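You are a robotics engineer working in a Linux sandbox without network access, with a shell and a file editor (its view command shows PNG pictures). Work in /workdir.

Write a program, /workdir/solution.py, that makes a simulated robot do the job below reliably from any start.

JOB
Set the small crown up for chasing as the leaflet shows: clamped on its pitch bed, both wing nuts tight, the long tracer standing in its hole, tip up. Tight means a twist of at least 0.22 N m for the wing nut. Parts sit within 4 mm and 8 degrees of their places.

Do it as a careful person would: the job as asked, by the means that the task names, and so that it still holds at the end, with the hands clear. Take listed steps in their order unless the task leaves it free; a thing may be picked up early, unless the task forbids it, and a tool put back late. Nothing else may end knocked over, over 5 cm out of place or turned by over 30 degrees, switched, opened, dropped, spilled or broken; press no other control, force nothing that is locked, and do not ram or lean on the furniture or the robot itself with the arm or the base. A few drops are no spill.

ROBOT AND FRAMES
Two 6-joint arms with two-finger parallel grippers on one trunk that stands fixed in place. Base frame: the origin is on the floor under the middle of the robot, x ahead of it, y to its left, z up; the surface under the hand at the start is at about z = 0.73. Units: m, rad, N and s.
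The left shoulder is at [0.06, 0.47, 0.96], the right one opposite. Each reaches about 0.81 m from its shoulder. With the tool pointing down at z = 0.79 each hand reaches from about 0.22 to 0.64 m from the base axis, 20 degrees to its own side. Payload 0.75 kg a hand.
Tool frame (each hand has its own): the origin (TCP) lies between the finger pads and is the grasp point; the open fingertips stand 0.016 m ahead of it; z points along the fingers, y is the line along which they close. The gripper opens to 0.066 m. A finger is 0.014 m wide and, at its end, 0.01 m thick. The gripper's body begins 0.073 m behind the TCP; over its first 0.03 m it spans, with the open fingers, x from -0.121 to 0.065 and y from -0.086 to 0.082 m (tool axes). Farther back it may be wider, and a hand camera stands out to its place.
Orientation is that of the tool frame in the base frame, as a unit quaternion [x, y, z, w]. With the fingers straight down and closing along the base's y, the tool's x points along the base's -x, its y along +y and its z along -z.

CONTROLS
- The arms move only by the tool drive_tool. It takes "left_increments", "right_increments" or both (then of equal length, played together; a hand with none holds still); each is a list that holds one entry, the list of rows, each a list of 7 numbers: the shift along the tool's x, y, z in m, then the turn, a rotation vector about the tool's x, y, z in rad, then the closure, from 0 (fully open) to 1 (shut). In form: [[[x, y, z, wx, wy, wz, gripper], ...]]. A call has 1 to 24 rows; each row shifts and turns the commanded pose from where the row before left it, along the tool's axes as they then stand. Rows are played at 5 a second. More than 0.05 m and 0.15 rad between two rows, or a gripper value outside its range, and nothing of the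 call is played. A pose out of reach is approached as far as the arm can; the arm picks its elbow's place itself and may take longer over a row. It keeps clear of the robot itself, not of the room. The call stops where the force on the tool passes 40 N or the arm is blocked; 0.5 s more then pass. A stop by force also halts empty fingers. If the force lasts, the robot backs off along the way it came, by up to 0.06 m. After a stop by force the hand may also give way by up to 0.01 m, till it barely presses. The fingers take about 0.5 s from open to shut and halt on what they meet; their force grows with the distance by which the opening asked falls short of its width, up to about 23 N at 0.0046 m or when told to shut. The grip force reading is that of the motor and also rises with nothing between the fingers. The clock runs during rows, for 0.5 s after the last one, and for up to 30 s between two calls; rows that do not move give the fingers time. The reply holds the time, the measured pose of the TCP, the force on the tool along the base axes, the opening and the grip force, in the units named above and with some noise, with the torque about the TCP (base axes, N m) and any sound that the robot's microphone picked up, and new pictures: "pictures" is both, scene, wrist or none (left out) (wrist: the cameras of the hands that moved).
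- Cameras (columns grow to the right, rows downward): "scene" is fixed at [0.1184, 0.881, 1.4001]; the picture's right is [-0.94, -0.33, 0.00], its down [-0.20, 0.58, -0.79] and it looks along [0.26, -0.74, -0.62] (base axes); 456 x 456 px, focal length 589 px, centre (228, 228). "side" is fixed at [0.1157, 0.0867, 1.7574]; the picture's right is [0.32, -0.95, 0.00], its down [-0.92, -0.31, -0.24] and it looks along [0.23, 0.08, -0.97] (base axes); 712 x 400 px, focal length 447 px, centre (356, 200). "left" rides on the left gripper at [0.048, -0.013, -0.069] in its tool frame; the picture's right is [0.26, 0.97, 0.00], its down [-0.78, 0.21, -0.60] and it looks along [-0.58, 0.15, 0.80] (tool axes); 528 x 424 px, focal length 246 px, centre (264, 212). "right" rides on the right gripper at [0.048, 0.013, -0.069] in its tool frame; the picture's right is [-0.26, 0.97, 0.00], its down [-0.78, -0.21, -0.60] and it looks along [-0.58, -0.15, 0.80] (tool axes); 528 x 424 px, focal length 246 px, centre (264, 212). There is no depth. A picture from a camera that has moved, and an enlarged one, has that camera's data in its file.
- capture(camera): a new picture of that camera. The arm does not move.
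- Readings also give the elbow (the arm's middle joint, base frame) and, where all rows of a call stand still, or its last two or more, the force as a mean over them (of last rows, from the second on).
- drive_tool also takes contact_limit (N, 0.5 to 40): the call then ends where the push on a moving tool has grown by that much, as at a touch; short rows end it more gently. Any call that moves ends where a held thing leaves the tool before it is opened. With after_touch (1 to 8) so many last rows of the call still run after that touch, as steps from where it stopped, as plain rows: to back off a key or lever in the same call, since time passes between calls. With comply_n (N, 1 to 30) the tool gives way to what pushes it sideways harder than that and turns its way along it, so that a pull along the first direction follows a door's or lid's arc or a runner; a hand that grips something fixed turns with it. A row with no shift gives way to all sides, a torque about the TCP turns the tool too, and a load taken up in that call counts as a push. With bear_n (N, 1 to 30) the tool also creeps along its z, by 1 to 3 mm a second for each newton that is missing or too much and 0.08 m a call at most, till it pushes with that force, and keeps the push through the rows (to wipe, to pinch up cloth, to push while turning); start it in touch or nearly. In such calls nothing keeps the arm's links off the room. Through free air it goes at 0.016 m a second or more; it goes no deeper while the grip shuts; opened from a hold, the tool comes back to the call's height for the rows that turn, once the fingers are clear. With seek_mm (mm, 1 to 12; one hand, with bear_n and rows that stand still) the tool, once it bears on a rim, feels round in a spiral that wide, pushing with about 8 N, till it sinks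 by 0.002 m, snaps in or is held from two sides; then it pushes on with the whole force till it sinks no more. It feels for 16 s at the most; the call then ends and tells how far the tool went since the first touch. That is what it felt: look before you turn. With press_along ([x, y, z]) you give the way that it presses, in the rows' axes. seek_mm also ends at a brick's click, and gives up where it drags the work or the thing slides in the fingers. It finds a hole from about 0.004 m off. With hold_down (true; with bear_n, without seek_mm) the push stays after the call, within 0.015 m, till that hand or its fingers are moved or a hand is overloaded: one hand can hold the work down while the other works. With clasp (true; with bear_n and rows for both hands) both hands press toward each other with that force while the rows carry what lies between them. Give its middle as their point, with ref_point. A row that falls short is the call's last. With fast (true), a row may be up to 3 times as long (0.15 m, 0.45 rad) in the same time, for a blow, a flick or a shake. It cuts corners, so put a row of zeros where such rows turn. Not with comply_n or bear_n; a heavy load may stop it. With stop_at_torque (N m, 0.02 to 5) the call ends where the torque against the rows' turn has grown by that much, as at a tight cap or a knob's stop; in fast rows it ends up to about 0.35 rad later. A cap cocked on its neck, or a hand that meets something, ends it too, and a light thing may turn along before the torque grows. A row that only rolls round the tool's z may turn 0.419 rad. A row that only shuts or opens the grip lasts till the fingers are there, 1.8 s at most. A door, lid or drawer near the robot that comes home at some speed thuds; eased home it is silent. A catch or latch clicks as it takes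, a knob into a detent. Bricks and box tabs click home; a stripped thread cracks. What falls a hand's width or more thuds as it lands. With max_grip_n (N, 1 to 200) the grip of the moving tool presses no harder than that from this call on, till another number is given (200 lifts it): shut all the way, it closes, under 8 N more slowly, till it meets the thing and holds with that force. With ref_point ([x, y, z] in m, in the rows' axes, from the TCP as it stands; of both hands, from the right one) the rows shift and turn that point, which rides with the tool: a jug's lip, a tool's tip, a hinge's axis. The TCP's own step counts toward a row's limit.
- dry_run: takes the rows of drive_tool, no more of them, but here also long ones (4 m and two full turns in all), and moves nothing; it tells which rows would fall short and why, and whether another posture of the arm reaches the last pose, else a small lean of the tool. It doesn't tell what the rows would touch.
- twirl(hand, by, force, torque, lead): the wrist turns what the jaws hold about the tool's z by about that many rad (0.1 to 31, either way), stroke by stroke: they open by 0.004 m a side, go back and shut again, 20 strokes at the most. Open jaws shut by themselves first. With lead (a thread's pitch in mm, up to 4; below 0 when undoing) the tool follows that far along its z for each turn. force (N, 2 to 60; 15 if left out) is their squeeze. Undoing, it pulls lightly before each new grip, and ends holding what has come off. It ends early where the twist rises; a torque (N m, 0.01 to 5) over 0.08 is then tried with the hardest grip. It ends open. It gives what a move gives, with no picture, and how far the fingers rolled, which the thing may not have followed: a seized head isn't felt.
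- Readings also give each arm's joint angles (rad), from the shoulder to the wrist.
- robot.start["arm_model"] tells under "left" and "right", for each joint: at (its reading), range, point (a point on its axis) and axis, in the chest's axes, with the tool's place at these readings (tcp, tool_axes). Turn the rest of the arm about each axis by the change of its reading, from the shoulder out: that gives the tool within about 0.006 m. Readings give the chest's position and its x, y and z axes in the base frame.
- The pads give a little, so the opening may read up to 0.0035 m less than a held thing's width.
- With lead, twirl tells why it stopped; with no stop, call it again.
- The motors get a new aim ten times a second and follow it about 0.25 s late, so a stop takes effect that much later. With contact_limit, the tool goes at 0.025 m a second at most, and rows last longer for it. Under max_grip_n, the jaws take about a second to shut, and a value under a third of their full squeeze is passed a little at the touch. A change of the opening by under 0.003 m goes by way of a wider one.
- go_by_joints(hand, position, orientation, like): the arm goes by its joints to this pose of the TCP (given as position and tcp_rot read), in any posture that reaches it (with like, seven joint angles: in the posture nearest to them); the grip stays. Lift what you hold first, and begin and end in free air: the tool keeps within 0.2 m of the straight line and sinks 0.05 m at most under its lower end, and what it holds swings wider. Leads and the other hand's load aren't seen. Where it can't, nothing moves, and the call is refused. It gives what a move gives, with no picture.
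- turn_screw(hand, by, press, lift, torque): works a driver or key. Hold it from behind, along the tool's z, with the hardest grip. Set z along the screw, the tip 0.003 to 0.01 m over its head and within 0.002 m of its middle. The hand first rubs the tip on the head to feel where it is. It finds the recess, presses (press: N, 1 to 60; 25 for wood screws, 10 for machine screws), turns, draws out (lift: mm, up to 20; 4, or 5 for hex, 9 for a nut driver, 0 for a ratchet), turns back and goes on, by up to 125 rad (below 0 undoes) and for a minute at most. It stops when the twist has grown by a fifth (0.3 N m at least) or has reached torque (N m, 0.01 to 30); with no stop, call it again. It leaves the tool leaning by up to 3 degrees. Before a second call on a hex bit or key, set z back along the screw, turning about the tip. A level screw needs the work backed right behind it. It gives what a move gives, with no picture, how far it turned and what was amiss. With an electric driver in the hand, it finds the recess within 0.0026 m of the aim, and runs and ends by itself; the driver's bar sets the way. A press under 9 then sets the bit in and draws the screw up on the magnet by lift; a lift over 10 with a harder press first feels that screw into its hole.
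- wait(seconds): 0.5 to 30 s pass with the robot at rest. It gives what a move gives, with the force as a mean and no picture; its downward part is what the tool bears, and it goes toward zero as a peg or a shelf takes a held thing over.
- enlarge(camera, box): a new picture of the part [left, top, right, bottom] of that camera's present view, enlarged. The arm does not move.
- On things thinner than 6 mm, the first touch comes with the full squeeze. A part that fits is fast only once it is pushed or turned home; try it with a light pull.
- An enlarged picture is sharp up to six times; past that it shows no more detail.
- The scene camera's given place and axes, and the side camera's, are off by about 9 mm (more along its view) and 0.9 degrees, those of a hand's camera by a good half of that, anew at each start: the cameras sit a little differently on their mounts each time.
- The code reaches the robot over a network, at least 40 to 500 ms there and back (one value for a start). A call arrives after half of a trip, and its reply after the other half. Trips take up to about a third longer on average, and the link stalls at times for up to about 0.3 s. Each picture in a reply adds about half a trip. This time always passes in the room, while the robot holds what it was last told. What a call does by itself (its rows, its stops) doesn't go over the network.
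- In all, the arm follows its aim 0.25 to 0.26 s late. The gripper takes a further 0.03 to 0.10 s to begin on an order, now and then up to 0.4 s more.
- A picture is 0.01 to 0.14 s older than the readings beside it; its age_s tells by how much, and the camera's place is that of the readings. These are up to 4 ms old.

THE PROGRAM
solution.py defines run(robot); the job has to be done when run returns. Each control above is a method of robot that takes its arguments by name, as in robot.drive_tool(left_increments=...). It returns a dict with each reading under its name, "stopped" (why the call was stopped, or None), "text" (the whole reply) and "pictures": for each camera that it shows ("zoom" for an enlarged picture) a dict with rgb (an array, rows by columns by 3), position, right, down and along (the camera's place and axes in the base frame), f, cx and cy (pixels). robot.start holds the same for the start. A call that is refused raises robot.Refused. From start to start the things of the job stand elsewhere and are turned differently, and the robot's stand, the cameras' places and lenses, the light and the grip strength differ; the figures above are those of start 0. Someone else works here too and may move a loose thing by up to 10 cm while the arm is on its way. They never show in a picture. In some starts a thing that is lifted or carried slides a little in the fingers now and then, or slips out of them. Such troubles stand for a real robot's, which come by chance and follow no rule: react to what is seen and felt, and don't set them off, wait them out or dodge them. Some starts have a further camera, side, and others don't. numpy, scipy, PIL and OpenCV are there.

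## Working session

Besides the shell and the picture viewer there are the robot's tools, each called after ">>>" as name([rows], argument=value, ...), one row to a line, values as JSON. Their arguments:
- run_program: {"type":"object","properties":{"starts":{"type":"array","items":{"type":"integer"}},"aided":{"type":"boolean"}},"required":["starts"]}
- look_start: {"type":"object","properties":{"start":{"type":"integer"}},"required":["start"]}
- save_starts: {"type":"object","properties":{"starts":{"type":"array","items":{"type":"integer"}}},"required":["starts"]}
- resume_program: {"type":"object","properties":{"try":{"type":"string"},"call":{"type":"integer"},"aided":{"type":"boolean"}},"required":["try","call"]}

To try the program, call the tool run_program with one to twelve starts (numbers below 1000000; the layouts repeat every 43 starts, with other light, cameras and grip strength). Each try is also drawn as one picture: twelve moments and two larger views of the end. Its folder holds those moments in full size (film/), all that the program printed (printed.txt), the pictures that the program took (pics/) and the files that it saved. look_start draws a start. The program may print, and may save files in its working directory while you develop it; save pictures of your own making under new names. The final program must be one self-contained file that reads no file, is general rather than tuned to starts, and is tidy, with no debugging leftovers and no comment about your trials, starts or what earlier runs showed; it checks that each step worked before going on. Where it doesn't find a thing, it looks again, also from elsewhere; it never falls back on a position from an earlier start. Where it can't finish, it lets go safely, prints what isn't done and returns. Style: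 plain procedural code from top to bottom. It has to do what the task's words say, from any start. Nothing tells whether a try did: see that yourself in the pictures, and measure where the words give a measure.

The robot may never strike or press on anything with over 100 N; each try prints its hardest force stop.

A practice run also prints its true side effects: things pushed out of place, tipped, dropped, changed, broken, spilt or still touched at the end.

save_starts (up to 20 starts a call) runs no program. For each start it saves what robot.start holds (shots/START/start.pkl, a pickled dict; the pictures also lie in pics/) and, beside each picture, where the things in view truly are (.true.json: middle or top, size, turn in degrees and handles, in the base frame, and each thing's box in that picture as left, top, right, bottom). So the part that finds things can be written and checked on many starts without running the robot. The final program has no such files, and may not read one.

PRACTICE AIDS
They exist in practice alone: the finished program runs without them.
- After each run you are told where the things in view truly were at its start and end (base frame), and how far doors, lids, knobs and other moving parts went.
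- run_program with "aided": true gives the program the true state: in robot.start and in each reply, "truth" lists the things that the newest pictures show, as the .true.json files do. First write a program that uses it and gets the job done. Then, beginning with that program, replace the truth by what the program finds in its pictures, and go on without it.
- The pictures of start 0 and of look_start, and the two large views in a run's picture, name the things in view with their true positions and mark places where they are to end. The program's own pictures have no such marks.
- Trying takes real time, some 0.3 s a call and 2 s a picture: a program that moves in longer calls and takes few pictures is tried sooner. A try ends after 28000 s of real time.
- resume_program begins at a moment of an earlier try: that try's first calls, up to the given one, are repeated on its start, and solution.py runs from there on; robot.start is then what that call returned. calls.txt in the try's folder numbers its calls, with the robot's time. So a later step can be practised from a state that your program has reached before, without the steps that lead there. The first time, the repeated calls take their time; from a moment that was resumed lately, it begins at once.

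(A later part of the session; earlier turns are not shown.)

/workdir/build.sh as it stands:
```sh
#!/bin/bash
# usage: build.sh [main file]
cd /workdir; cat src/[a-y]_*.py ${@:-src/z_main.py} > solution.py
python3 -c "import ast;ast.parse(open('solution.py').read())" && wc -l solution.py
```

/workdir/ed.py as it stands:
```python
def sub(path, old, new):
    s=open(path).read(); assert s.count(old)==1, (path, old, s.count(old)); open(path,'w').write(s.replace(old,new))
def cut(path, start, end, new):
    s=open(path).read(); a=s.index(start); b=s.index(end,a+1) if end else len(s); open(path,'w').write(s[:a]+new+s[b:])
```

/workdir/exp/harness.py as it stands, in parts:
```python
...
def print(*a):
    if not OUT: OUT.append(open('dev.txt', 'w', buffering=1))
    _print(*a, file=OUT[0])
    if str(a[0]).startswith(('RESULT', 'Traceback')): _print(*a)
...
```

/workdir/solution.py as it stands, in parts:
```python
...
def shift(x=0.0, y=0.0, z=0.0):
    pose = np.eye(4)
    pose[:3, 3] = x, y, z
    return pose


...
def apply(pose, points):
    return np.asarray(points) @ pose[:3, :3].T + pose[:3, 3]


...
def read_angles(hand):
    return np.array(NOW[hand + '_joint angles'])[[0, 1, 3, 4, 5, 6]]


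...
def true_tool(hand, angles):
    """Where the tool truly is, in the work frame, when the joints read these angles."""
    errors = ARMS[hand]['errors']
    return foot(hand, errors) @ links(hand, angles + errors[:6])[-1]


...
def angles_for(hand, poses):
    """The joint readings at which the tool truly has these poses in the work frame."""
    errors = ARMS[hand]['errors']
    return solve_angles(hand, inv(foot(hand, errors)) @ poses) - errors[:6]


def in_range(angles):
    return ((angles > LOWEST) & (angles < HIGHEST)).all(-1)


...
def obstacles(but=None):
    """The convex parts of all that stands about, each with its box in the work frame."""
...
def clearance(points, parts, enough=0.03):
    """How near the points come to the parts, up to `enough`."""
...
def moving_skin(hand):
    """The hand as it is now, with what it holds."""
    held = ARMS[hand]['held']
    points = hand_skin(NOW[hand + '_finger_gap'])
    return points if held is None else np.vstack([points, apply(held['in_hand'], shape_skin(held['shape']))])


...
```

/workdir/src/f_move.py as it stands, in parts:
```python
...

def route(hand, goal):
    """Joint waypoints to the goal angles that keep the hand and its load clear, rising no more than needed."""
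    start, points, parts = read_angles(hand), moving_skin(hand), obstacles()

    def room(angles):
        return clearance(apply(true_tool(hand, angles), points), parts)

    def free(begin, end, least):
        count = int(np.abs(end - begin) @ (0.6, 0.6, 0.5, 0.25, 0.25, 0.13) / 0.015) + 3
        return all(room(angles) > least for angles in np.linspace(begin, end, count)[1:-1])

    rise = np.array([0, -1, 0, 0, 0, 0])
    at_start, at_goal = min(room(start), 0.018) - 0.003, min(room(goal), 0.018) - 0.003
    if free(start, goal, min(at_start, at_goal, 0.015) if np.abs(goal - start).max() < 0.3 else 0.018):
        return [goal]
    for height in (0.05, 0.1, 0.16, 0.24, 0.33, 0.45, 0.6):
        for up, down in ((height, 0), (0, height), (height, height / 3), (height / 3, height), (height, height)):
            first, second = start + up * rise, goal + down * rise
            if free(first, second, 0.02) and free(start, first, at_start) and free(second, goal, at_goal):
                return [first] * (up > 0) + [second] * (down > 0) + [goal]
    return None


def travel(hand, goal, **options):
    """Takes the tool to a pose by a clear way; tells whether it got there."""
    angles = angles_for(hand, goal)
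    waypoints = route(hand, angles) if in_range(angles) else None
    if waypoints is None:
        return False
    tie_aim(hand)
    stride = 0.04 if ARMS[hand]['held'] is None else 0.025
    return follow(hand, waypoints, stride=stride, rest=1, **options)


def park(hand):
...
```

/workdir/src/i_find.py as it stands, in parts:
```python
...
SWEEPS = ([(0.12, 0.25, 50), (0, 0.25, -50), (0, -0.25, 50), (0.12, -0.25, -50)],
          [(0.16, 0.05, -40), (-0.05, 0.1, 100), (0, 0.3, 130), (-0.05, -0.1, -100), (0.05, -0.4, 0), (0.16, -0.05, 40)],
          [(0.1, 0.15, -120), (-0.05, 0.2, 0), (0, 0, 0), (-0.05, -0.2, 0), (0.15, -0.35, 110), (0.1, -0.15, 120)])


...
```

```bash
cd /workdir; cat src/l_nuts.py src/y_job.py src/z_main.py; cat exp/harness.py exp/aid.py exp/full.py; cat ed.py
```

```text
# ---------------------------------------------------------------- turning the wing nuts

# The fingers stand as a loose cage on both sides of the wings, and the wrist sweeps these round half a turn a stroke.
CAGE, AJAR, WIDE, STROKE_END, CAGE_POINT = 0.023, 0.033, 0.056, 2.9, (0, 0, 0.011)
NUT_STARTED, NUT_HOME, TIGHT = 0.1225, 0.1146, 0.36


def twist(hand):
    """The torque against a clockwise turn of the wrist, its own friction included."""
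    return -np.array(NOW[hand + '_torque']) @ read_tool(hand)[:3, 2]


def wrist_angle(hand):
    return SIDE[hand] * read_angles(hand)[5]


def turning_pose(hand, nut_pose):
    """The pose, as upright as the arm allows and square to the wings, from which a stroke begins; None if too far."""
    place = nut_pose[:3, 3]
    for lean in np.arange(0, 23, 2) * DEG:
        tips = max(place[2] + 0.008, 0.1225 + 0.006 * np.sin(lean))
        pose = shift(*place[:2], tips + 0.005) @ spin(2, heading(hand, place)) @ spin(1, -lean) @ DOWN
        pose = pose @ shift(z=-CAGE_POINT[2])
        angles = angles_for(hand, pose)
        if in_range(angles) and angles[2] > 0.62 and in_range(angles_for(hand, pose @ shift(z=-HOVER))):
            wings, angle = nut_pose[:3, 0] @ pose[:3, :2], SIDE[hand] * angles[5]
            return pose @ spin(2, (angle + np.arctan2(wings[1], wings[0]) + 2.6) % np.pi - 2.6 - angle)
    return None


def see_nut(hand, nut, stud):
    """Finds the nut's height and the way of its wings; tells whether it is still upright on its stud."""
    view = snap(hand)
    starts = [shift(*stud, nut['pose'][2, 3]) @ spin(2, angle * DEG) for angle in range(0, 180, 15)]
    fits = match(view, nut, starts, spread_of(np.eye(4), (1, 1, 1.5), (1.5, 1.5, 10)), (16, 8, 4, 3))
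    score, pose = fits[0]
    if score > 0.8 * nut['sure'] and norm(pose[:2, 3] - stud) < 0.003:
        nut['pose'] = shift(*stud, pose[2, 3]) @ spin(2, np.arctan2(pose[1, 0], pose[0, 0]))
    return score > 0.8 * nut['sure'] and norm(pose[:2, 3] - stud) < 0.003


def stroke(hand, nut):
    """Sinks over the wings, sweeps them round and rises again; returns the twist that they resisted with."""
    pose = turning_pose(hand, nut['pose'])
    ARMS[hand]['grip'] = grip_for(AJAR)
    roll(hand, SIDE[hand] * angles_for(hand, pose)[5])
    slide(hand, shift(z=0.01) @ pose, 0.008, rest=1)
    lower(hand, pose, CAGE_POINT)
    ARMS[hand]['grip'] = grip_for(CAGE)
    relax(hand)
    if tool(hand)[2, 3] > pose[2, 3] + 0.004:
        lower(hand, pose, CAGE_POINT)
    roll(hand, wrist_angle(hand) + 0.35)
    free = twist(hand)
    roll(hand, STROKE_END, 0.17 if nut['pose'][2, 3] > NUT_HOME + 0.0012 else 0.09, stop_at_torque=0.18)
    resisted = twist(hand) - free
    for _ in range(8):
        if resisted < TIGHT and wrist_angle(hand) < STROKE_END - 0.1:
            play(hand, [ARMS[hand]['aim'] @ spin(2, 0.08)], rest=1)
            resisted = max(resisted, twist(hand) - free)
    if resisted > 0.15:
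        roll(hand, wrist_angle(hand) - 0.15)
    ARMS[hand]['grip'] = grip_for(AJAR)
    rise(hand, 0.024)
    ARMS[hand]['grip'] = grip_for(WIDE)
    roll(hand, max(wrist_angle(hand) - 3.9, -2.6))
    return resisted


def tighten(hand, nut, stud):
    """Turns the nut down its stud till it is tight; tells whether it is."""
    park(OTHER[hand])
    ARMS[hand]['grip'] = grip_for(WIDE)
    pose = turning_pose(hand, nut['pose'])
    if pose is None or not travel(hand, pose @ shift(z=-HOVER)):
        return False
    resisted = 0.0
    for _ in range(25):
        if not see_nut(hand, nut, stud) or turning_pose(hand, nut['pose']) is None:
            break
        if resisted >= TIGHT:
            return abs(nut['pose'][2, 3] - NUT_HOME) < 0.0025
        resisted = stroke(hand, nut)
    return False


def retighten(hand, nut, stud):
    """Tightens the nut, with a look at the clamp after each try that fails; tells whether it is tight."""
    for _ in range(3):
        if tighten(hand, nut, stud):
            return True
        check_clamp(hand)
    return False


def fasten(stud):
    """Puts a loose nut on this stud and tightens it; returns the hand, the nut and the stud, or None."""
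    goals = turns(shift(*stud, NUT_STARTED), 24)
    hands = [hand for hand in HANDS if turning_pose(hand, shift(*stud, NUT_HOME)) is not None]
    loose = [thing for thing in THINGS.values() if thing['kind'] == 'nut' and not thing['seated']]
    if not hands:
        return None
    find(loose)
    nut = min(loose, key=lambda nut: np.inf if nut['pose'] is None else norm(nut['pose'][:2, 3] - stud))
    for _ in range(4):
        hand = seat(nut, goals, hands)
        if hand is None:
            return None
        if retighten(hand, nut, stud):
            return hand, nut, stud
        if nut['pose'][2, 3] < NUT_STARTED - 0.002:
            return None
        nut['seated'] = False
    return None


# ---------------------------------------------------------------- the job

GOALS = {'bed': [shift(0, 0.0245, 0.0237)], 'crown': [shift(0, 0.0198, 0.0702) @ spin(2, 90 * DEG) @ LYING],
         'bar': turns(shift(0, 0.046, 0.103), 2), 'tracer': turns(shift(0, -0.085, 0.0583), 2)}
STEPS = ['bed in the pocket', 'crown on the bed', 'bar over the studs', 'first wing nut tight',
         'second wing nut tight', 'both wing nuts tried again', 'tracer in its hole']


def get_ready(start):
    """Finds the clamp, learns the arms' errors and looks for the loose parts; tells whether the work can begin."""
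    set_up_arms(start)
    PLACES['bench'] = np.eye(4)
    THINGS.clear()
    for name in ('bed', 'crown', 'bar', 'nut', 'other nut', 'tracer'):
        new_thing(name, name.split()[-1])
    if not find_base(start) or not all(calibrate(hand) for hand in HANDS):
        print('The clamp was not seen well enough.')
        return False
    find(list(THINGS.values()))
    return True


def do_steps(to_do):
    """Takes the leaflet's steps in their order, and strikes each off the list once it has been checked."""
    for name in ('bed', 'crown', 'bar'):
        if seat(THINGS[name], GOALS[name]) is None:
            return
        to_do.pop(0)
    fastened = []
    for stud in np.array(STUDS[::-1]) * MM:
        fastened.append(fasten(stud))
        if fastened[-1] is None:
            return
        to_do.pop(0)
    if not retighten(*fastened[0]):
        return
    to_do.pop(0)
    if seat(THINGS['tracer'], GOALS['tracer']):
        to_do.pop(0)


def leave():
    """Lays down what the hands still hold and takes them out of the way."""
    for hand in HANDS:
        if still_held(hand):
            put_down(hand)
    for hand in HANDS:
        park(hand)


def run(robot):
    ROBOT['robot'] = robot
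    to_do = list(STEPS)
    try:
        if get_ready(robot.start):
            do_steps(to_do)
    except robot.Refused as refusal:
        print(f'A call was refused: {refusal}')
    try:
        leave()
    except robot.Refused as refusal:
        to_do.append(f'hands clear ({refusal})')
    print(f'Not done: {", ".join(to_do)}.' if to_do else 'The crown is set up for chasing.')


# ================= dev harness
import pickle, time, os, traceback, warnings
warnings.simplefilter('ignore')
np.set_printoptions(precision=2, suppress=True, linewidth=200)
LOG = []; COUNT = {'n': 0}; VIEWS = []; TRUTH = {}
_call = call
def call(control, **a):
    r = _call(control, **a); COUNT['n'] += 1
    LOG.append((control, a, {k: v for k, v in r.items() if k != 'pictures'}))
    if r.get('stopped'): print('  [%d %s] STOP' % (COUNT['n'], control), r['stopped'])
    if r.get('truth'): TRUTH['last'] = r['truth']
    return r
_read_view = read_view
def read_view(hand, picture):
    v = _read_view(hand, picture)
    VIEWS.append(dict(new=1, hand=hand, n=COUNT['n'], rgb=picture['rgb'], f=picture['f'], cx=picture['cx'], cy=picture['cy'], shot=v['shot'], gap=NOW[hand + '_finger_gap'], errors=ARMS[hand]['errors'].copy(), foot=ARMS[hand]['foot'].copy(), board=v['board'], mount=ARMS[hand]['mount'],
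        things={k: (None if t['pose'] is None else t['pose'].copy()) for k, t in THINGS.items()}, truth=TRUTH.get('last'),
        held=None if ARMS[hand]['held'] is None else (ARMS[hand]['held']['name'], ARMS[hand]['held']['in_hand'].copy())))
    return v
def checkpoint(name):
    pickle.dump((ARMS, THINGS, {k: v for k, v in NOW.items() if k != 'pictures'}, COUNT['n'], TRUTH), open(f'ck_{name}.pkl', 'wb'))
    print('CK', name, 'call', COUNT['n'])
def restore(path):
    a, t, n, COUNT['n'], tr = pickle.load(open('/workdir/runs/' + path, 'rb'))
    ARMS.update(a); THINGS.update(t); NOW.update(n); TRUTH.update(tr)
def fmt(pose):
    return '%s %s' % ((pose[:3, 3] * 1e3).round(1), Rotation.from_matrix(pose[:3, :3]).as_euler('xyz', degrees=True).round(1))
def show(hand, tag=''):
    print(tag, '#%d t%.0f' % (COUNT['n'], NOW['clock']), fmt(tool(hand) @ inv(DOWN)), 'F', NOW[hand + '_force'], 'T', NOW[hand + '_torque'], 'gap', NOW[hand + '_finger_gap'], NOW[hand + '_gripper_force'])
_print = print; OUT = []
def print(*a):
    if not OUT: OUT.append(open('dev.txt', 'w', buffering=1))
    _print(*a, file=OUT[0])
    if str(a[0]).startswith(('RESULT', 'Traceback')): _print(*a)
def run(robot):
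    ROBOT['robot'] = robot
    if robot.start.get('truth'): TRUTH['start'] = TRUTH['last'] = robot.start['truth']
    try:
        main(robot)
    except Exception:
        print(traceback.format_exc())
    for v in VIEWS: v['rgb'] = cv2.imencode('.png', v['rgb'])[1]
    pickle.dump((LOG, VIEWS), open('log.pkl', 'wb'))
def tpose(t):
    c=[u for u in TRUTH['start'] if u['name']=='chasing clamp'][0]['centre']
    A=PLACES['bench']@shift(*(np.array(t['centre'])-[c[0],c[1],.745])); y=t.get('yaw',0)*DEG
    k={'pitch bed':'bed','clamp bar':'bar','wing nut':'nut','long tracer':'tracer','small pitch-filled crown':'crown'}.get(t['name'])
    return k,A
def tr(thing,pose=None):
    if 'start' not in TRUTH or not any(u['name']=='chasing clamp' for u in TRUTH['start']): return ''
    c=[(tpose(t)[1][:3,3],t) for t in TRUTH['last'] if tpose(t)[0]==thing['kind']]
    if not c: return 'T none'
    m=middle_of(thing,pose) if pose is not None else thing['last'] if thing['last'] is not None else np.zeros(3)
    p,t=min(c,key=lambda a:norm(a[0]-m))
    return 'T%s y%s t%s'%((p*1e3).round().astype(int) if pose is None else ((m-p)*1e3).round(1),t.get('yaw'),t.get('tilt'))
def P(*a): print('#%d'%COUNT['n'],*a)
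def tag(name):
    if VIEWS: VIEWS[-1].setdefault('tags',[]).append(name)
LAST={}
_match=match
def match(view,thing,*a):
    r=_match(view,thing,*a); LAST['score']=r[0][0] if r else 0; LAST['pose']=r[0][1] if r else None; return r
_refit=refit
def refit(hand,view,thing,fits):
    r=_refit(hand,view,thing,fits); LAST['score'],LAST['pose']=r[1:]; return r
_study=study
def study(hand,view,thing,place):
    r=_study(hand,view,thing,place); tag('study '+thing['name']); VIEWS[-1]['fit']=(thing['kind'],LAST['pose'])
    P(' study',thing['name'],'s%.2f'%LAST['score'],'NONE %s'%(place*1e3).round() if r is None else fmt(r),tr(thing,r)); return r
_confirm=confirm
def confirm(hand,thing,*o):
    a=thing['pose']; r=_confirm(hand,thing,*o); tag('confirm '+thing['name']); VIEWS[-1]['fit']=(thing['kind'],LAST['pose']); d=between(a,LAST['pose'])
    P(' confirm',thing['name'],r or 'FAIL','s%.2f'%LAST['score'],'moved',(d[:3]*1e3).round(1),(d[3:]/DEG).round(1),tr(thing,thing['pose'])); return r
_ch=check_held
def check_held(hand,view=None):
    t=ARMS[hand]['held']
    if t is None: return _ch(hand,view)
    a=t['in_hand'].copy(); ok=_ch(hand,view)
    if t['grasp']['rough']: P('  rough gap',NOW[hand+'_finger_gap'],tr(t,tool(hand)@t['in_hand'])); return ok
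    tag('held '+t['name']); VIEWS[-1]['fit']=(t['kind'],LAST['pose'])
    d=between(a,t['in_hand']); P('  held',ok or 'FAIL','s%.2f'%LAST['score'],'moved',(d[:3]*1e3).round(1),(d[3:]/DEG).round(1),'gap',NOW[hand+'_finger_gap'],'at',fmt(tool(hand)@t['in_hand']),tr(t,tool(hand)@t['in_hand'])); return ok
_sh=still_held
def still_held(hand):
    t=ARMS[hand]['held']; r=_sh(hand)
    if t is not None and not r: P('  LOST',t['name'],(t['last']*1e3).round())
    return r
_sb=sight_base
def sight_base(hand,view):
    c=view['camera'].copy(); ok=_sb(hand,view)
    if ARMS[hand]['held'] is not None: P('  sight',hand,ok,(between(c,view['camera'])*1e3).round(1))
    return ok
_lo=lower
def lower(hand,goal,point,*a,**k):
    n=COUNT['n']; m=_lo(hand,goal,point,*a,**k)
    if LAST.get('quiet'): LAST['low']='%d %s'%(COUNT['n']-n,((apply(tool(hand),point)-apply(goal,point))*1e3).round(1)); return m
    P('  lower',COUNT['n']-n,((apply(tool(hand),point)-apply(goal,point))*1e3).round(1),(between(goal,tool(hand))[3:]/DEG).round(1),'F',NOW[hand+'_force']); return m
_plan=plan
def plan(thing,*a):
    t0=time.time(); p=_plan(thing,*a); P('plan',thing['name'],p and (p['hand'],'g%d w%d%s l%d>%d'%(p['grasp'],thing['grasps'][p['grasp']]['width']*1e3,'R'*thing['grasps'][p['grasp']]['rough'],*[round(np.arccos(np.clip(-(Q@thing['grasps'][p['grasp']]['tool'])[2,2],-1,1))/DEG) for Q in (thing['pose'],p['pose'])]),fmt(p['pose']),bool(p['last']),round(float(p['cost']),1)),'%.1fs'%(time.time()-t0)); return p
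_take=take
def take(hand,thing,grasp):
    r=_take(hand,thing,grasp)
    if not r: P(' TAKE FAILED',thing['name'],NOW[hand+'_finger_gap'])
    return r
_travel=travel
def travel(hand,goal,**k):
    n=COUNT['n']; r=_travel(hand,goal,**k)
    if not r: P(' TRAVEL FAILED',hand,fmt(goal@inv(DOWN)),angles_for(hand,goal),'no route' if n==COUNT['n'] else NOW['text'][-200:] if not NOW['stopped'] else '')
    return r
_put_down=put_down
def put_down(hand,pose=None):
    P(' put_down','BACK' if pose is None else ''); return _put_down(hand,pose)
_seat=seat
def seat(thing,*a):
    r=_seat(thing,*a); P('SEAT',thing['name'],r or 'FAILED','t',NOW['clock']); checkpoint(thing['name'].replace(' ','_')); return r
_stroke=stroke
def stroke(hand,nut):
    LAST['quiet']=1; LAST['z']=[]; r=_stroke(hand,nut); LAST['quiet']=0; LAST['stroke']='stroke %s tips %s tw %.2f'%(LAST.get('low'),np.array(LAST['z']).round().astype(int),r); return r
_roll=roll
def roll(hand,*a,**k):
    r=_roll(hand,*a,**k); LAST.setdefault('z',[]).append(apply(tool(hand),(0,0,.016))[2]*1e3); return r
_cc=check_clamp
def check_clamp(hand):
    b=PLACES['bench'].copy(); r=_cc(hand); tag('clamp'); VIEWS[-1]['fit']=None; P(' check_clamp',r and 'MOVED '+fmt(b@inv(PLACES['bench'])),[(t['centre'],t['yaw']) for t in TRUTH.get('last',[]) if t['name']=='chasing clamp']); return r
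_see_nut=see_nut
def see_nut(hand,nut,stud):
    r=_see_nut(hand,nut,stud); tag('see '+nut['name']); VIEWS[-1]['fit']=('nut',LAST['pose'])
    P('  ',LAST.pop('stroke',''),'see',r or 'FAIL','s%.2f'%LAST['score'],fmt(LAST['pose']),tr(nut,nut['pose'])); return r
_tighten=tighten
def tighten(hand,nut,stud):
    r=_tighten(hand,nut,stud); P('TIGHTEN',nut['name'],r or 'FAILED','t',NOW['clock']); checkpoint('tight_'+nut['name'].replace(' ','_')); return r
_wiggle=wiggle
def wiggle(hand):
    z=tool(hand)[2,3]; _wiggle(hand); P('   wiggle sank %.1f'%((z-tool(hand)[2,3])*1e3),NOW[hand+'_force'])
def main(robot):
    to_do = list(STEPS)
    ok = get_ready(robot.start); checkpoint('ready')
    if ok: do_steps(to_do)
    leave()
    print('RESULT', to_do or 'OK', 'calls', COUNT['n'], 't', NOW['clock'])
def sub(path, old, new):
    s=open(path).read(); assert s.count(old)==1, (path, old, s.count(old)); open(path,'w').write(s.replace(old,new))
def cut(path, start, end, new):
    s=open(path).read(); a=s.index(start); b=s.index(end,a+1) if end else len(s); open(path,'w').write(s[:a]+new+s[b:])
```

```bash
cd /workdir; cp -r src src_bak10; python3 - <<'E'
from ed import *
cut('src/f_move.py','def route(hand, goal):','def travel(','''def route(hand, goal):
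    """Joint waypoints to the goal angles that keep the hand and its load clear, rising no more than needed.

    Where the hand is too cramped for that, it draws back along its fingers first.
    """
    here, points, parts = read_angles(hand), moving_skin(hand), obstacles()

    def room(angles):
        return clearance(apply(true_tool(hand, angles), points), parts)

    def least(angles):
        return min(room(angles), 0.018) - 0.003

    def free(begin, end, margin):
        count = int(np.abs(end - begin) @ (0.6, 0.6, 0.5, 0.25, 0.25, 0.13) / 0.015) + 3
        return all(room(angles) > margin for angles in np.linspace(begin, end, count)[1:-1])

    rise = np.array([0, -1, 0, 0, 0, 0])
    for back in (0, 0.025, 0.05):
        start = angles_for(hand, true_tool(hand, here) @ shift(z=-back)) if back else here
        if back and not (in_range(start) and free(here, start, least(here))):
            break
        begin = [start] * (back > 0)
        if free(start, goal, min(least(start), least(goal)) if np.abs(goal - start).max() < 0.3 else 0.018):
            return begin + [goal]
        for height in (0.05, 0.1, 0.16, 0.24, 0.33, 0.45, 0.6):
            for up, down in ((height, 0), (0, height), (height, height / 3), (height / 3, height), (height, height)):
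                first, second = start + up * rise, goal + down * rise
                if free(first, second, 0.02) and free(start, first, least(start)) and free(second, goal, least(goal)):
                    return begin + [first] * (up > 0) + [second] * (down > 0) + [goal]
    return None


''')
sub('src/i_find.py','''          [(0.16, 0.05, -40), (-0.05, 0.1, 100), (0, 0.3, 130), (-0.05, -0.1, -100), (0.05, -0.4, 0), (0.16, -0.05, 40)],
''','''          [(0.16, 0.05, -40), (-0.05, 0.1, 100), (0, 0.3, 130),
           (-0.05, -0.1, -100), (0.05, -0.4, 0), (0.16, -0.05, 40)],
''')
E
./build.sh; awk 'length>120' solution.py; cat an59.py
```

```text
1886 solution.py
from dev import *
a,t,n,_,_=pickle.load(open('runs/042_start61/ck_tracer.pkl','rb')); ARMS.update(a); THINGS.clear(); THINGS.update(t); NOW.update(n)
hand='right'; start=read_angles(hand); pts=moving_skin(hand); parts=obstacles(); goal=np.array([0.15, -0.35, 1.95, 0, 1.45, 0.15])
def worst(q):
    P=apply(true_tool(hand,q),pts); c=[clearance(P,[p]) for p in parts]; k=int(np.argmin(c)); return round(c[k]*1e3,1),k,(parts[k][1]*1e3).round(),(parts[k][2]*1e3).round()
print(start,tool(hand))
for h in (0,.02,.05,.1,.16,.24,.33,.45,.6): print(h,worst(start-[0,h,0,0,0,0]))
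for s in np.linspace(0,1,11): print(s,worst((start-[0,.33,0,0,0,0])*(1-s)+goal*s))
```

```bash
cd /workdir; cat dev.py | head -30; cat >> an59.py <<'E'
import time; t0=time.time(); print(route(hand,goal), time.time()-t0)
E
python3 an59.py | tail -3; ./build.sh exp/harness.py exp/aid.py exp/full.py
```

```text
import glob,os,pickle,sys
for f in sorted(glob.glob('/workdir/src/[a-y]_*.py')): exec(compile(open(f).read(),f,'exec'))
from mont import mont
from plot import plot
import devlib as dl
from vis0 import pics
np.set_printoptions(precision=3,suppress=True,linewidth=200)
def overlay(view,items,scale=1,cols=((0,255,0),(255,0,255),(0,255,255),(255,255,0),(255,0,0))):
    im=cv2.resize(np.clip(view['rgb'],0,255).astype(np.uint8),None,fx=scale,fy=scale,interpolation=cv2.INTER_CUBIC)
    for k,(shape,pose) in enumerate(items):
        px=edge_points(view,shape,pose,3/scale)[0]
        for u,v in np.round((px+.5)*scale-.5).astype(int): im[v,u]=cols[k%len(cols)]
    return im
def offline_calib(s,n=None):
    """calibrate ARMS from cams.pkl sightings of start s"""
    out=pickle.load(open('cams.pkl','rb'))[s]
    st=pickle.load(open(f'shots/{s}/start.pkl','rb')); set_up_arms(st); B=out[0]['B']
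    for h in HANDS:
        ARMS[h]['foot']=inv(B)@ARMS[h]['foot']
        for o in [o for o in out if o['h']==h and o['sc']>.68 and o['n']>200][:n]:
            C=shift(*-ARMS[h]['shoulder'])@B@o['C0']
            w=np.linalg.inv(np.linalg.inv(o['info'])+WOBBLE)
            ARMS[h]['sightings'].append(((o['q'],inv(links(h,o['q'])[-1])@C),o['C'],w))
        learn_errors(h); learn_errors(h)
def offview(p):
    h=p['cam']; NOW.update(p['r']); q=read_angles(h)
    return make_view(p,true_camera(h,(q,inv(links(h,q)[-1])@read_camera(h,p)),ARMS[h]['errors']))
import fit0
def sheet(p,C,O,U,V,ur,vr,res=.0002,grid=.01,gam=.6): return fit0.sheet(p,C,O,U,V,ur,vr,res,grid,gam)
def offview(p):
0.9 (30.0, 0, array([ -85., -120.,    8.]), array([ 85., 120.,  32.]))
1.0 (30.0, 0, array([ -85., -120.,    8.]), array([ 85., 120.,  32.]))
[array([ 1.046,  0.366,  1.923, -1.014,  0.69 , -1.351]), array([ 1.046,  0.316,  1.923, -1.014,  0.69 , -1.351]), array([ 0.15, -0.35,  1.95,  0.  ,  1.45,  0.15])] 1.5675511360168457
2013 solution.py
```

>>> run_program(starts=[43,44,45,46,48,51,53,55,58,60,63,65], aided=true)

```text
start 43: the program ran to its end; ended at 1137 s after 747 calls; force stops 0; side effects: none; picture: runs/046_start43/film.png
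truly, at the start (base frame, m): pitch bed middle [0.523, 0.241, 0.76], turned -58.0 degrees; small pitch-filled crown middle [0.327, 0.447, 0.78], turned 0.0 degrees; clamp bar middle [0.496, 0.005, 0.756], turned -126.0 degrees; long tracer middle [0.5, -0.083, 0.764], turned -90.0 degrees; wing nut middle [0.328, -0.031, 0.756], turned -20.0 degrees; wing nut middle [0.585, -0.097, 0.756], turned 4.0 degrees; chasing clamp middle [0.367, 0.202, 0.807], turned -90.0 degrees; grey work board middle [0.402, 0.202, 0.747], turned -90.0 degrees; leaflet middle [0.728, 0.111, 0.863], turned -89.0 degrees
truly, at the end (base frame, m): pitch bed middle [0.368, 0.228, 0.784], turned -90.0 degrees; small pitch-filled crown middle [0.367, 0.222, 0.815], turned 0.0 degrees; clamp bar middle [0.367, 0.248, 0.852], turned -90.0 degrees; long tracer middle [0.367, 0.118, 0.803], turned 90.0 degrees; wing nut middle [0.435, 0.248, 0.871], turned -26.0 degrees; wing nut middle [0.299, 0.248, 0.871], turned -22.0 degrees; chasing clamp middle [0.367, 0.202, 0.807], turned -90.0 degrees; grey work board middle [0.402, 0.202, 0.747], turned -90.0 degrees; blue name plate middle [0.367, 0.705, 0.766], turned -90.0 degrees; red name plate middle [0.415, 0.705, 0.766], turned -90.0 degrees; yellow name plate middle [0.463, 0.705, 0.766], turned -90.0 degrees; plate block middle [0.415, 0.705, 0.74], turned -90.0 degrees
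RESULT OK calls 747 t 1136.5

start 44: the program ran to its end; ended at 1174 s after 745 calls; force stops 0; side effects: none; picture: runs/046_start44/film.png
truly, at the start (base frame, m): pitch bed middle [0.55, 0.204, 0.76], turned 110.0 degrees; small pitch-filled crown middle [0.327, 0.347, 0.78], turned 0.0 degrees; clamp bar middle [0.345, -0.14, 0.752], turned 46.0 degrees; long tracer middle [0.5, -0.183, 0.764], turned -90.0 degrees; wing nut middle [0.312, -0.05, 0.756], turned -2.0 degrees; wing nut middle [0.557, -0.022, 0.756], turned -36.0 degrees; chasing clamp middle [0.367, 0.102, 0.807], turned -90.0 degrees; grey work board middle [0.402, 0.102, 0.747], turned -90.0 degrees; leaflet middle [0.726, 0.084, 0.863], turned -90.0 degrees
truly, at the end (base frame, m): pitch bed middle [0.367, 0.126, 0.784], turned -90.0 degrees; small pitch-filled crown middle [0.366, 0.122, 0.815], turned -1.0 degrees; clamp bar middle [0.367, 0.148, 0.852], turned 90.0 degrees; long tracer middle [0.367, 0.017, 0.803], turned -90.0 degrees; wing nut middle [0.299, 0.148, 0.871], turned -20.0 degrees; wing nut middle [0.435, 0.148, 0.871], turned 152.0 degrees; blue name plate middle [0.367, 0.605, 0.766], turned -90.0 degrees; red name plate middle [0.415, 0.605, 0.766], turned -90.0 degrees; yellow name plate middle [0.463, 0.605, 0.766], turned -90.0 degrees; plate block middle [0.415, 0.605, 0.74], turned -90.0 degrees; divider middle [0.615, 0.578, 0.768], turned -90.0 degrees; chasing clamp middle [0.367, 0.102, 0.807], turned -90.0 degrees
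RESULT OK calls 745 t 1173.4

start 45: the program ran to its end; ended at 912 s after 664 calls; force stops 0; side effects: none; picture: runs/046_start45/film.png
truly, at the start (base frame, m): pitch bed middle [0.465, 0.329, 0.76], turned 17.0 degrees; small pitch-filled crown middle [0.327, 0.247, 0.78], turned 0.0 degrees; clamp bar middle [0.526, -0.065, 0.752], turned -15.0 degrees; long tracer middle [0.5, -0.283, 0.764], turned -90.0 degrees; wing nut middle [0.323, -0.293, 0.756], turned 126.0 degrees; wing nut middle [0.41, -0.28, 0.756], turned 30.0 degrees; chasing clamp middle [0.367, 0.002, 0.807], turned -90.0 degrees; grey work board middle [0.402, 0.002, 0.747], turned -90.0 degrees
truly, at the end (base frame, m): pitch bed middle [0.367, 0.028, 0.784], turned -90.0 degrees; small pitch-filled crown middle [0.368, 0.023, 0.815], turned 1.0 degrees; clamp bar middle [0.367, 0.048, 0.852], turned -90.0 degrees; long tracer middle [0.367, -0.082, 0.803], turned -88.0 degrees; wing nut middle [0.299, 0.048, 0.871], turned -9.0 degrees; wing nut middle [0.435, 0.048, 0.871], turned 117.0 degrees; blue name plate middle [0.367, 0.505, 0.766], turned -90.0 degrees; red name plate middle [0.415, 0.505, 0.766], turned -90.0 degrees; yellow name plate middle [0.463, 0.505, 0.766], turned -90.0 degrees; plate block middle [0.415, 0.505, 0.74], turned -90.0 degrees; divider middle [0.615, 0.478, 0.768], turned -90.0 degrees; blue checked cloth middle [0.453, 0.681, 0.747]; divider middle [0.615, 0.522, 0.768], turned -90.0 degrees; slotted block middle [0.615, 0.5, 0.74], turned -90.0 degrees
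RESULT OK calls 664 t 911.9

start 46: the program ran to its end; ended at 1273 s after 919 calls; force stops 0; side effects: none; picture: runs/046_start46/film.png
truly, at the start (base frame, m): pitch bed middle [0.498, 0.236, 0.76], turned 175.0 degrees; small pitch-filled crown middle [0.377, 0.297, 0.78], turned 0.0 degrees; clamp bar middle [0.437, -0.138, 0.761], turned -90.0 degrees; long tracer middle [0.55, -0.233, 0.764], turned -90.0 degrees; wing nut middle [0.356, -0.27, 0.756], turned 34.0 degrees; wing nut middle [0.621, -0.103, 0.756], turned -128.0 degrees; chasing clamp middle [0.417, 0.052, 0.807], turned -90.0 degrees; grey work board middle [0.452, 0.052, 0.747], turned -90.0 degrees
truly, at the end (base frame, m): pitch bed middle [0.416, 0.079, 0.784], turned -90.0 degrees; small pitch-filled crown middle [0.416, 0.073, 0.815], turned 0.0 degrees; clamp bar middle [0.417, 0.099, 0.852], turned 90.0 degrees; long tracer middle [0.417, -0.032, 0.803], turned 0.0 degrees; wing nut middle [0.349, 0.099, 0.871], turned 121.0 degrees; wing nut middle [0.485, 0.099, 0.871], turned -23.0 degrees; blue name plate middle [0.417, 0.555, 0.766], turned -90.0 degrees; red name plate middle [0.465, 0.555, 0.766], turned -90.0 degrees; yellow name plate middle [0.513, 0.555, 0.766], turned -90.0 degrees; plate block middle [0.465, 0.555, 0.74], turned -90.0 degrees
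RESULT OK calls 919 t 1273.2

start 48: the program ran to its end; ended at 1025 s after 687 calls; force stops 0; side effects: none; picture: runs/046_start48/film.png
truly, at the start (base frame, m): pitch bed middle [0.551, 0.228, 0.76], turned -116.0 degrees; small pitch-filled crown middle [0.377, 0.247, 0.78], turned 0.0 degrees; clamp bar middle [0.437, -0.188, 0.761], turned -90.0 degrees; long tracer middle [0.55, -0.283, 0.764], turned -90.0 degrees; wing nut middle [0.472, -0.24, 0.756], turned -99.0 degrees; wing nut middle [0.563, -0.067, 0.756], turned 132.0 degrees; chasing clamp middle [0.417, 0.002, 0.807], turned -90.0 degrees; grey work board middle [0.452, 0.002, 0.747], turned -90.0 degrees
truly, at the end (base frame, m): pitch bed middle [0.417, 0.026, 0.784], turned -90.0 degrees; small pitch-filled crown middle [0.416, 0.022, 0.815], turned -1.0 degrees; clamp bar middle [0.416, 0.048, 0.852], turned -90.0 degrees; long tracer middle [0.417, -0.082, 0.803], turned -90.0 degrees; wing nut middle [0.349, 0.048, 0.871], turned 42.0 degrees; wing nut middle [0.485, 0.048, 0.871], turned 19.0 degrees; blue name plate middle [0.417, 0.505, 0.766], turned -90.0 degrees; red name plate middle [0.465, 0.505, 0.766], turned -90.0 degrees; yellow name plate middle [0.513, 0.505, 0.766], turned -90.0 degrees; plate block middle [0.465, 0.505, 0.74], turned -90.0 degrees; blue checked cloth middle [0.504, 0.681, 0.747]; divider middle [0.665, 0.478, 0.768], turned -90.0 degrees
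RESULT OK calls 687 t 1025.1

start 51: the program ran to its end; ended at 1096 s after 700 calls; force stops 0; side effects: none; picture: runs/046_start51/film.png
truly, at the start (base frame, m): pitch bed middle [0.542, 0.267, 0.76], turned 137.0 degrees; small pitch-filled crown middle [0.377, 0.247, 0.78], turned 0.0 degrees; clamp bar middle [0.437, -0.188, 0.761], turned -90.0 degrees; long tracer middle [0.55, -0.283, 0.764], turned -90.0 degrees; wing nut middle [0.542, -0.339, 0.756], turned 46.0 degrees; wing nut middle [0.489, -0.234, 0.756], turned -144.0 degrees; chasing clamp middle [0.417, 0.002, 0.807], turned -90.0 degrees; grey work board middle [0.452, 0.002, 0.747], turned -90.0 degrees
truly, at the end (base frame, m): pitch bed middle [0.417, 0.027, 0.784], turned -90.0 degrees; small pitch-filled crown middle [0.417, 0.023, 0.815], turned -179.0 degrees; clamp bar middle [0.416, 0.048, 0.852], turned 90.0 degrees; long tracer middle [0.417, -0.082, 0.803], turned -90.0 degrees; wing nut middle [0.349, 0.048, 0.871], turned -30.0 degrees; wing nut middle [0.485, 0.048, 0.871], turned -167.0 degrees; blue name plate middle [0.417, 0.505, 0.766], turned -90.0 degrees; red name plate middle [0.465, 0.505, 0.766], turned -90.0 degrees; yellow name plate middle [0.513, 0.505, 0.766], turned -90.0 degrees; plate block middle [0.465, 0.505, 0.74], turned -90.0 degrees; blue checked cloth middle [0.504, 0.681, 0.747]; divider middle [0.665, 0.478, 0.768], turned -90.0 degrees
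RESULT OK calls 700 t 1095.7

start 53: the program ran to its end; ended at 1090 s after 778 calls; force stops 0; side effects: none; picture: runs/046_start53/film.png
truly, at the start (base frame, m): pitch bed middle [0.544, 0.281, 0.76], turned -81.0 degrees; small pitch-filled crown middle [0.327, 0.247, 0.78], turned 0.0 degrees; clamp bar middle [0.512, -0.208, 0.752], turned -56.0 degrees; long tracer middle [0.5, -0.283, 0.764], turned -90.0 degrees; wing nut middle [0.479, -0.359, 0.756], turned -7.0 degrees; wing nut middle [0.518, -0.057, 0.756], turned 171.0 degrees; chasing clamp middle [0.367, 0.002, 0.807], turned -90.0 degrees; grey work board middle [0.402, 0.002, 0.747], turned -90.0 degrees; leaflet middle [0.702, -0.029, 0.863], turned -91.0 degrees
truly, at the end (base frame, m): pitch bed middle [0.367, 0.027, 0.784], turned -90.0 degrees; small pitch-filled crown middle [0.366, 0.021, 0.815], turned -1.0 degrees; clamp bar middle [0.367, 0.047, 0.852], turned -90.0 degrees; long tracer middle [0.367, -0.083, 0.803], turned -90.0 degrees; wing nut middle [0.299, 0.048, 0.871], turned 159.0 degrees; wing nut middle [0.435, 0.047, 0.871], turned 100.0 degrees; blue name plate middle [0.367, 0.505, 0.766], turned -90.0 degrees; red name plate middle [0.415, 0.505, 0.766], turned -90.0 degrees; yellow name plate middle [0.463, 0.505, 0.766], turned -90.0 degrees; plate block middle [0.415, 0.505, 0.74], turned -90.0 degrees; divider middle [0.615, 0.478, 0.768], turned -90.0 degrees; blue checked cloth middle [0.454, 0.681, 0.747]; divider middle [0.615, 0.522, 0.768], turned -90.0 degrees; slotted block middle [0.615, 0.5, 0.74], turned -90.0 degrees
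RESULT OK calls 778 t 1089.8

start 55: the program ran to its end; ended at 1263 s after 836 calls; force stops 0; side effects: none; picture: runs/046_start55/film.png
truly, at the start (base frame, m): pitch bed middle [0.512, 0.273, 0.76], turned 14.0 degrees; small pitch-filled crown middle [0.377, 0.297, 0.78], turned 0.0 degrees; clamp bar middle [0.401, -0.187, 0.752], turned -90.0 degrees; long tracer middle [0.55, -0.233, 0.764], turned -90.0 degrees; wing nut middle [0.293, -0.135, 0.756], turned 100.0 degrees; wing nut middle [0.624, -0.131, 0.756], turned -7.0 degrees; chasing clamp middle [0.417, 0.052, 0.807], turned -90.0 degrees; grey work board middle [0.452, 0.052, 0.747], turned -90.0 degrees; leaflet middle [0.762, 0.074, 0.863], turned -89.0 degrees; blue name plate middle [0.417, 0.555, 0.766], turned -90.0 degrees
truly, at the end (base frame, m): pitch bed middle [0.417, 0.077, 0.784], turned -90.0 degrees; small pitch-filled crown middle [0.416, 0.072, 0.815], turned 0.0 degrees; clamp bar middle [0.417, 0.098, 0.852], turned 90.0 degrees; long tracer middle [0.417, -0.033, 0.803], turned -91.0 degrees; wing nut middle [0.349, 0.098, 0.871], turned -58.0 degrees; wing nut middle [0.485, 0.099, 0.871], turned -24.0 degrees; blue name plate middle [0.417, 0.555, 0.766], turned -90.0 degrees; red name plate middle [0.465, 0.555, 0.766], turned -90.0 degrees; yellow name plate middle [0.513, 0.555, 0.766], turned -90.0 degrees; plate block middle [0.465, 0.555, 0.74], turned -90.0 degrees
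RESULT OK calls 836 t 1262.6

start 58: the program ran to its end; ended at 1081 s after 750 calls; force stops 0; side effects: none; picture: runs/046_start58/film.png
truly, at the start (base frame, m): pitch bed middle [0.462, 0.15, 0.76], turned -86.0 degrees; small pitch-filled crown middle [0.377, 0.197, 0.78], turned 0.0 degrees; clamp bar middle [0.554, -0.156, 0.752], turned -168.0 degrees; long tracer middle [0.55, -0.333, 0.764], turned -90.0 degrees; wing nut middle [0.394, -0.292, 0.756], turned 132.0 degrees; wing nut middle [0.46, -0.302, 0.756], turned 16.0 degrees; chasing clamp middle [0.417, -0.048, 0.807], turned -90.0 degrees; grey work board middle [0.452, -0.048, 0.747], turned -90.0 degrees; blue name plate middle [0.417, 0.455, 0.766], turned -90.0 degrees; red name plate middle [0.465, 0.455, 0.766], turned -90.0 degrees; yellow name plate middle [0.513, 0.455, 0.766], turned -90.0 degrees; plate block middle [0.465, 0.455, 0.74], turned -90.0 degrees; leaflet middle [0.774, -0.107, 0.863], turned -92.0 degrees
truly, at the end (base frame, m): pitch bed middle [0.418, -0.024, 0.784], turned -90.0 degrees; small pitch-filled crown middle [0.417, -0.028, 0.815], turned -1.0 degrees; clamp bar middle [0.417, -0.001, 0.852], turned 90.0 degrees; long tracer middle [0.416, -0.134, 0.803], turned -90.0 degrees; wing nut middle [0.349, -0.002, 0.871], turned -30.0 degrees; wing nut middle [0.485, -0.002, 0.871], turned -73.0 degrees; blue name plate middle [0.417, 0.455, 0.766], turned -90.0 degrees; red name plate middle [0.465, 0.455, 0.766], turned -90.0 degrees; yellow name plate middle [0.513, 0.455, 0.766], turned -90.0 degrees; plate block middle [0.465, 0.455, 0.74], turned -90.0 degrees; blue checked cloth middle [0.504, 0.631, 0.747]
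RESULT OK calls 750 t 1080.8

start 60: the program ran to its end; ended at 1126 s after 804 calls; force stops 0; side effects: none; picture: runs/046_start60/film.png
truly, at the start (base frame, m): pitch bed middle [0.536, 0.261, 0.76], turned 130.0 degrees; small pitch-filled crown middle [0.327, 0.247, 0.78], turned 0.0 degrees; clamp bar middle [0.477, -0.355, 0.752], turned -89.0 degrees; long tracer middle [0.5, -0.283, 0.764], turned -90.0 degrees; wing nut middle [0.552, -0.107, 0.756], turned 130.0 degrees; wing nut middle [0.312, -0.223, 0.756], turned -131.0 degrees; chasing clamp middle [0.367, 0.002, 0.807], turned -90.0 degrees; grey work board middle [0.402, 0.002, 0.747], turned -90.0 degrees; leaflet middle [0.705, -0.071, 0.863], turned -89.0 degrees
truly, at the end (base frame, m): pitch bed middle [0.368, 0.028, 0.784], turned -90.0 degrees; small pitch-filled crown middle [0.367, 0.022, 0.815], turned 0.0 degrees; clamp bar middle [0.368, 0.049, 0.852], turned -90.0 degrees; long tracer middle [0.367, -0.082, 0.803], turned -90.0 degrees; wing nut middle [0.435, 0.048, 0.871], turned 112.0 degrees; wing nut middle [0.299, 0.048, 0.871], turned -7.0 degrees; blue name plate middle [0.367, 0.505, 0.766], turned -90.0 degrees; red name plate middle [0.415, 0.505, 0.766], turned -90.0 degrees; yellow name plate middle [0.463, 0.505, 0.766], turned -90.0 degrees; plate block middle [0.415, 0.505, 0.74], turned -90.0 degrees; divider middle [0.615, 0.478, 0.768], turned -90.0 degrees; blue checked cloth middle [0.454, 0.681, 0.747]; divider middle [0.615, 0.522, 0.768], turned -90.0 degrees; slotted block middle [0.615, 0.5, 0.74], turned -90.0 degrees
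RESULT OK calls 804 t 1126.2

start 63: the program ran to its end; ended at 344 s after 171 calls; force stops 0; side effects: none; picture: runs/046_start63/film.png
truly, at the start (base frame, m): pitch bed middle [0.581, 0.412, 0.76], turned 108.0 degrees; small pitch-filled crown middle [0.427, 0.347, 0.78], turned 0.0 degrees; clamp bar middle [0.456, -0.248, 0.752], turned 93.0 degrees; long tracer middle [0.6, -0.183, 0.764], turned -90.0 degrees; wing nut middle [0.609, -0.222, 0.756], turned -1.0 degrees; wing nut middle [0.357, -0.123, 0.756], turned 169.0 degrees; chasing clamp middle [0.467, 0.102, 0.807], turned -90.0 degrees; grey work board middle [0.502, 0.102, 0.747], turned -90.0 degrees
truly, at the end (base frame, m): pitch bed middle [0.468, 0.126, 0.784], turned -90.0 degrees; small pitch-filled crown middle [0.467, 0.12, 0.815], turned 1.0 degrees; clamp bar middle [0.356, 0.033, 0.752], turned -179.0 degrees; long tracer middle [0.6, -0.183, 0.764], turned -90.0 degrees; wing nut middle [0.609, -0.222, 0.756], turned -1.0 degrees; wing nut middle [0.357, -0.123, 0.756], turned 170.0 degrees; blue name plate middle [0.467, 0.605, 0.766], turned -90.0 degrees; red name plate middle [0.515, 0.605, 0.766], turned -90.0 degrees; plate block middle [0.515, 0.605, 0.74], turned -90.0 degrees; yellow name plate middle [0.563, 0.605, 0.766], turned -90.0 degrees
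RESULT ['bar over the studs', 'first wing nut tight', 'second wing nut tight', 'both wing nuts tried again', 'tracer in its hole'] calls 171 t 344.1

start 65: the program ran to its end; ended at 1093 s after 727 calls; force stops 0; side effects: none; picture: runs/046_start65/film.png
truly, at the start (base frame, m): pitch bed middle [0.553, 0.235, 0.76], turned 90.0 degrees; small pitch-filled crown middle [0.377, 0.297, 0.78], turned 0.0 degrees; clamp bar middle [0.376, -0.29, 0.752], turned 91.0 degrees; long tracer middle [0.55, -0.233, 0.764], turned -90.0 degrees; wing nut middle [0.41, -0.101, 0.756], turned -165.0 degrees; wing nut middle [0.544, -0.28, 0.756], turned -50.0 degrees; chasing clamp middle [0.417, 0.052, 0.807], turned -90.0 degrees; grey work board middle [0.452, 0.052, 0.747], turned -90.0 degrees
truly, at the end (base frame, m): pitch bed middle [0.418, 0.076, 0.784], turned -90.0 degrees; small pitch-filled crown middle [0.417, 0.07, 0.815], turned -1.0 degrees; clamp bar middle [0.417, 0.099, 0.852], turned 90.0 degrees; long tracer middle [0.55, -0.233, 0.764], turned -90.0 degrees; wing nut middle [0.485, 0.098, 0.871], turned 176.0 degrees; wing nut middle [0.349, 0.098, 0.871], turned -176.0 degrees; blue name plate middle [0.417, 0.555, 0.766], turned -90.0 degrees; red name plate middle [0.465, 0.555, 0.766], turned -90.0 degrees; yellow name plate middle [0.513, 0.555, 0.766], turned -90.0 degrees; plate block middle [0.465, 0.555, 0.74], turned -90.0 degrees
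RESULT ['both wing nuts tried again', 'tracer in its hole'] calls 727 t 1092.8
```

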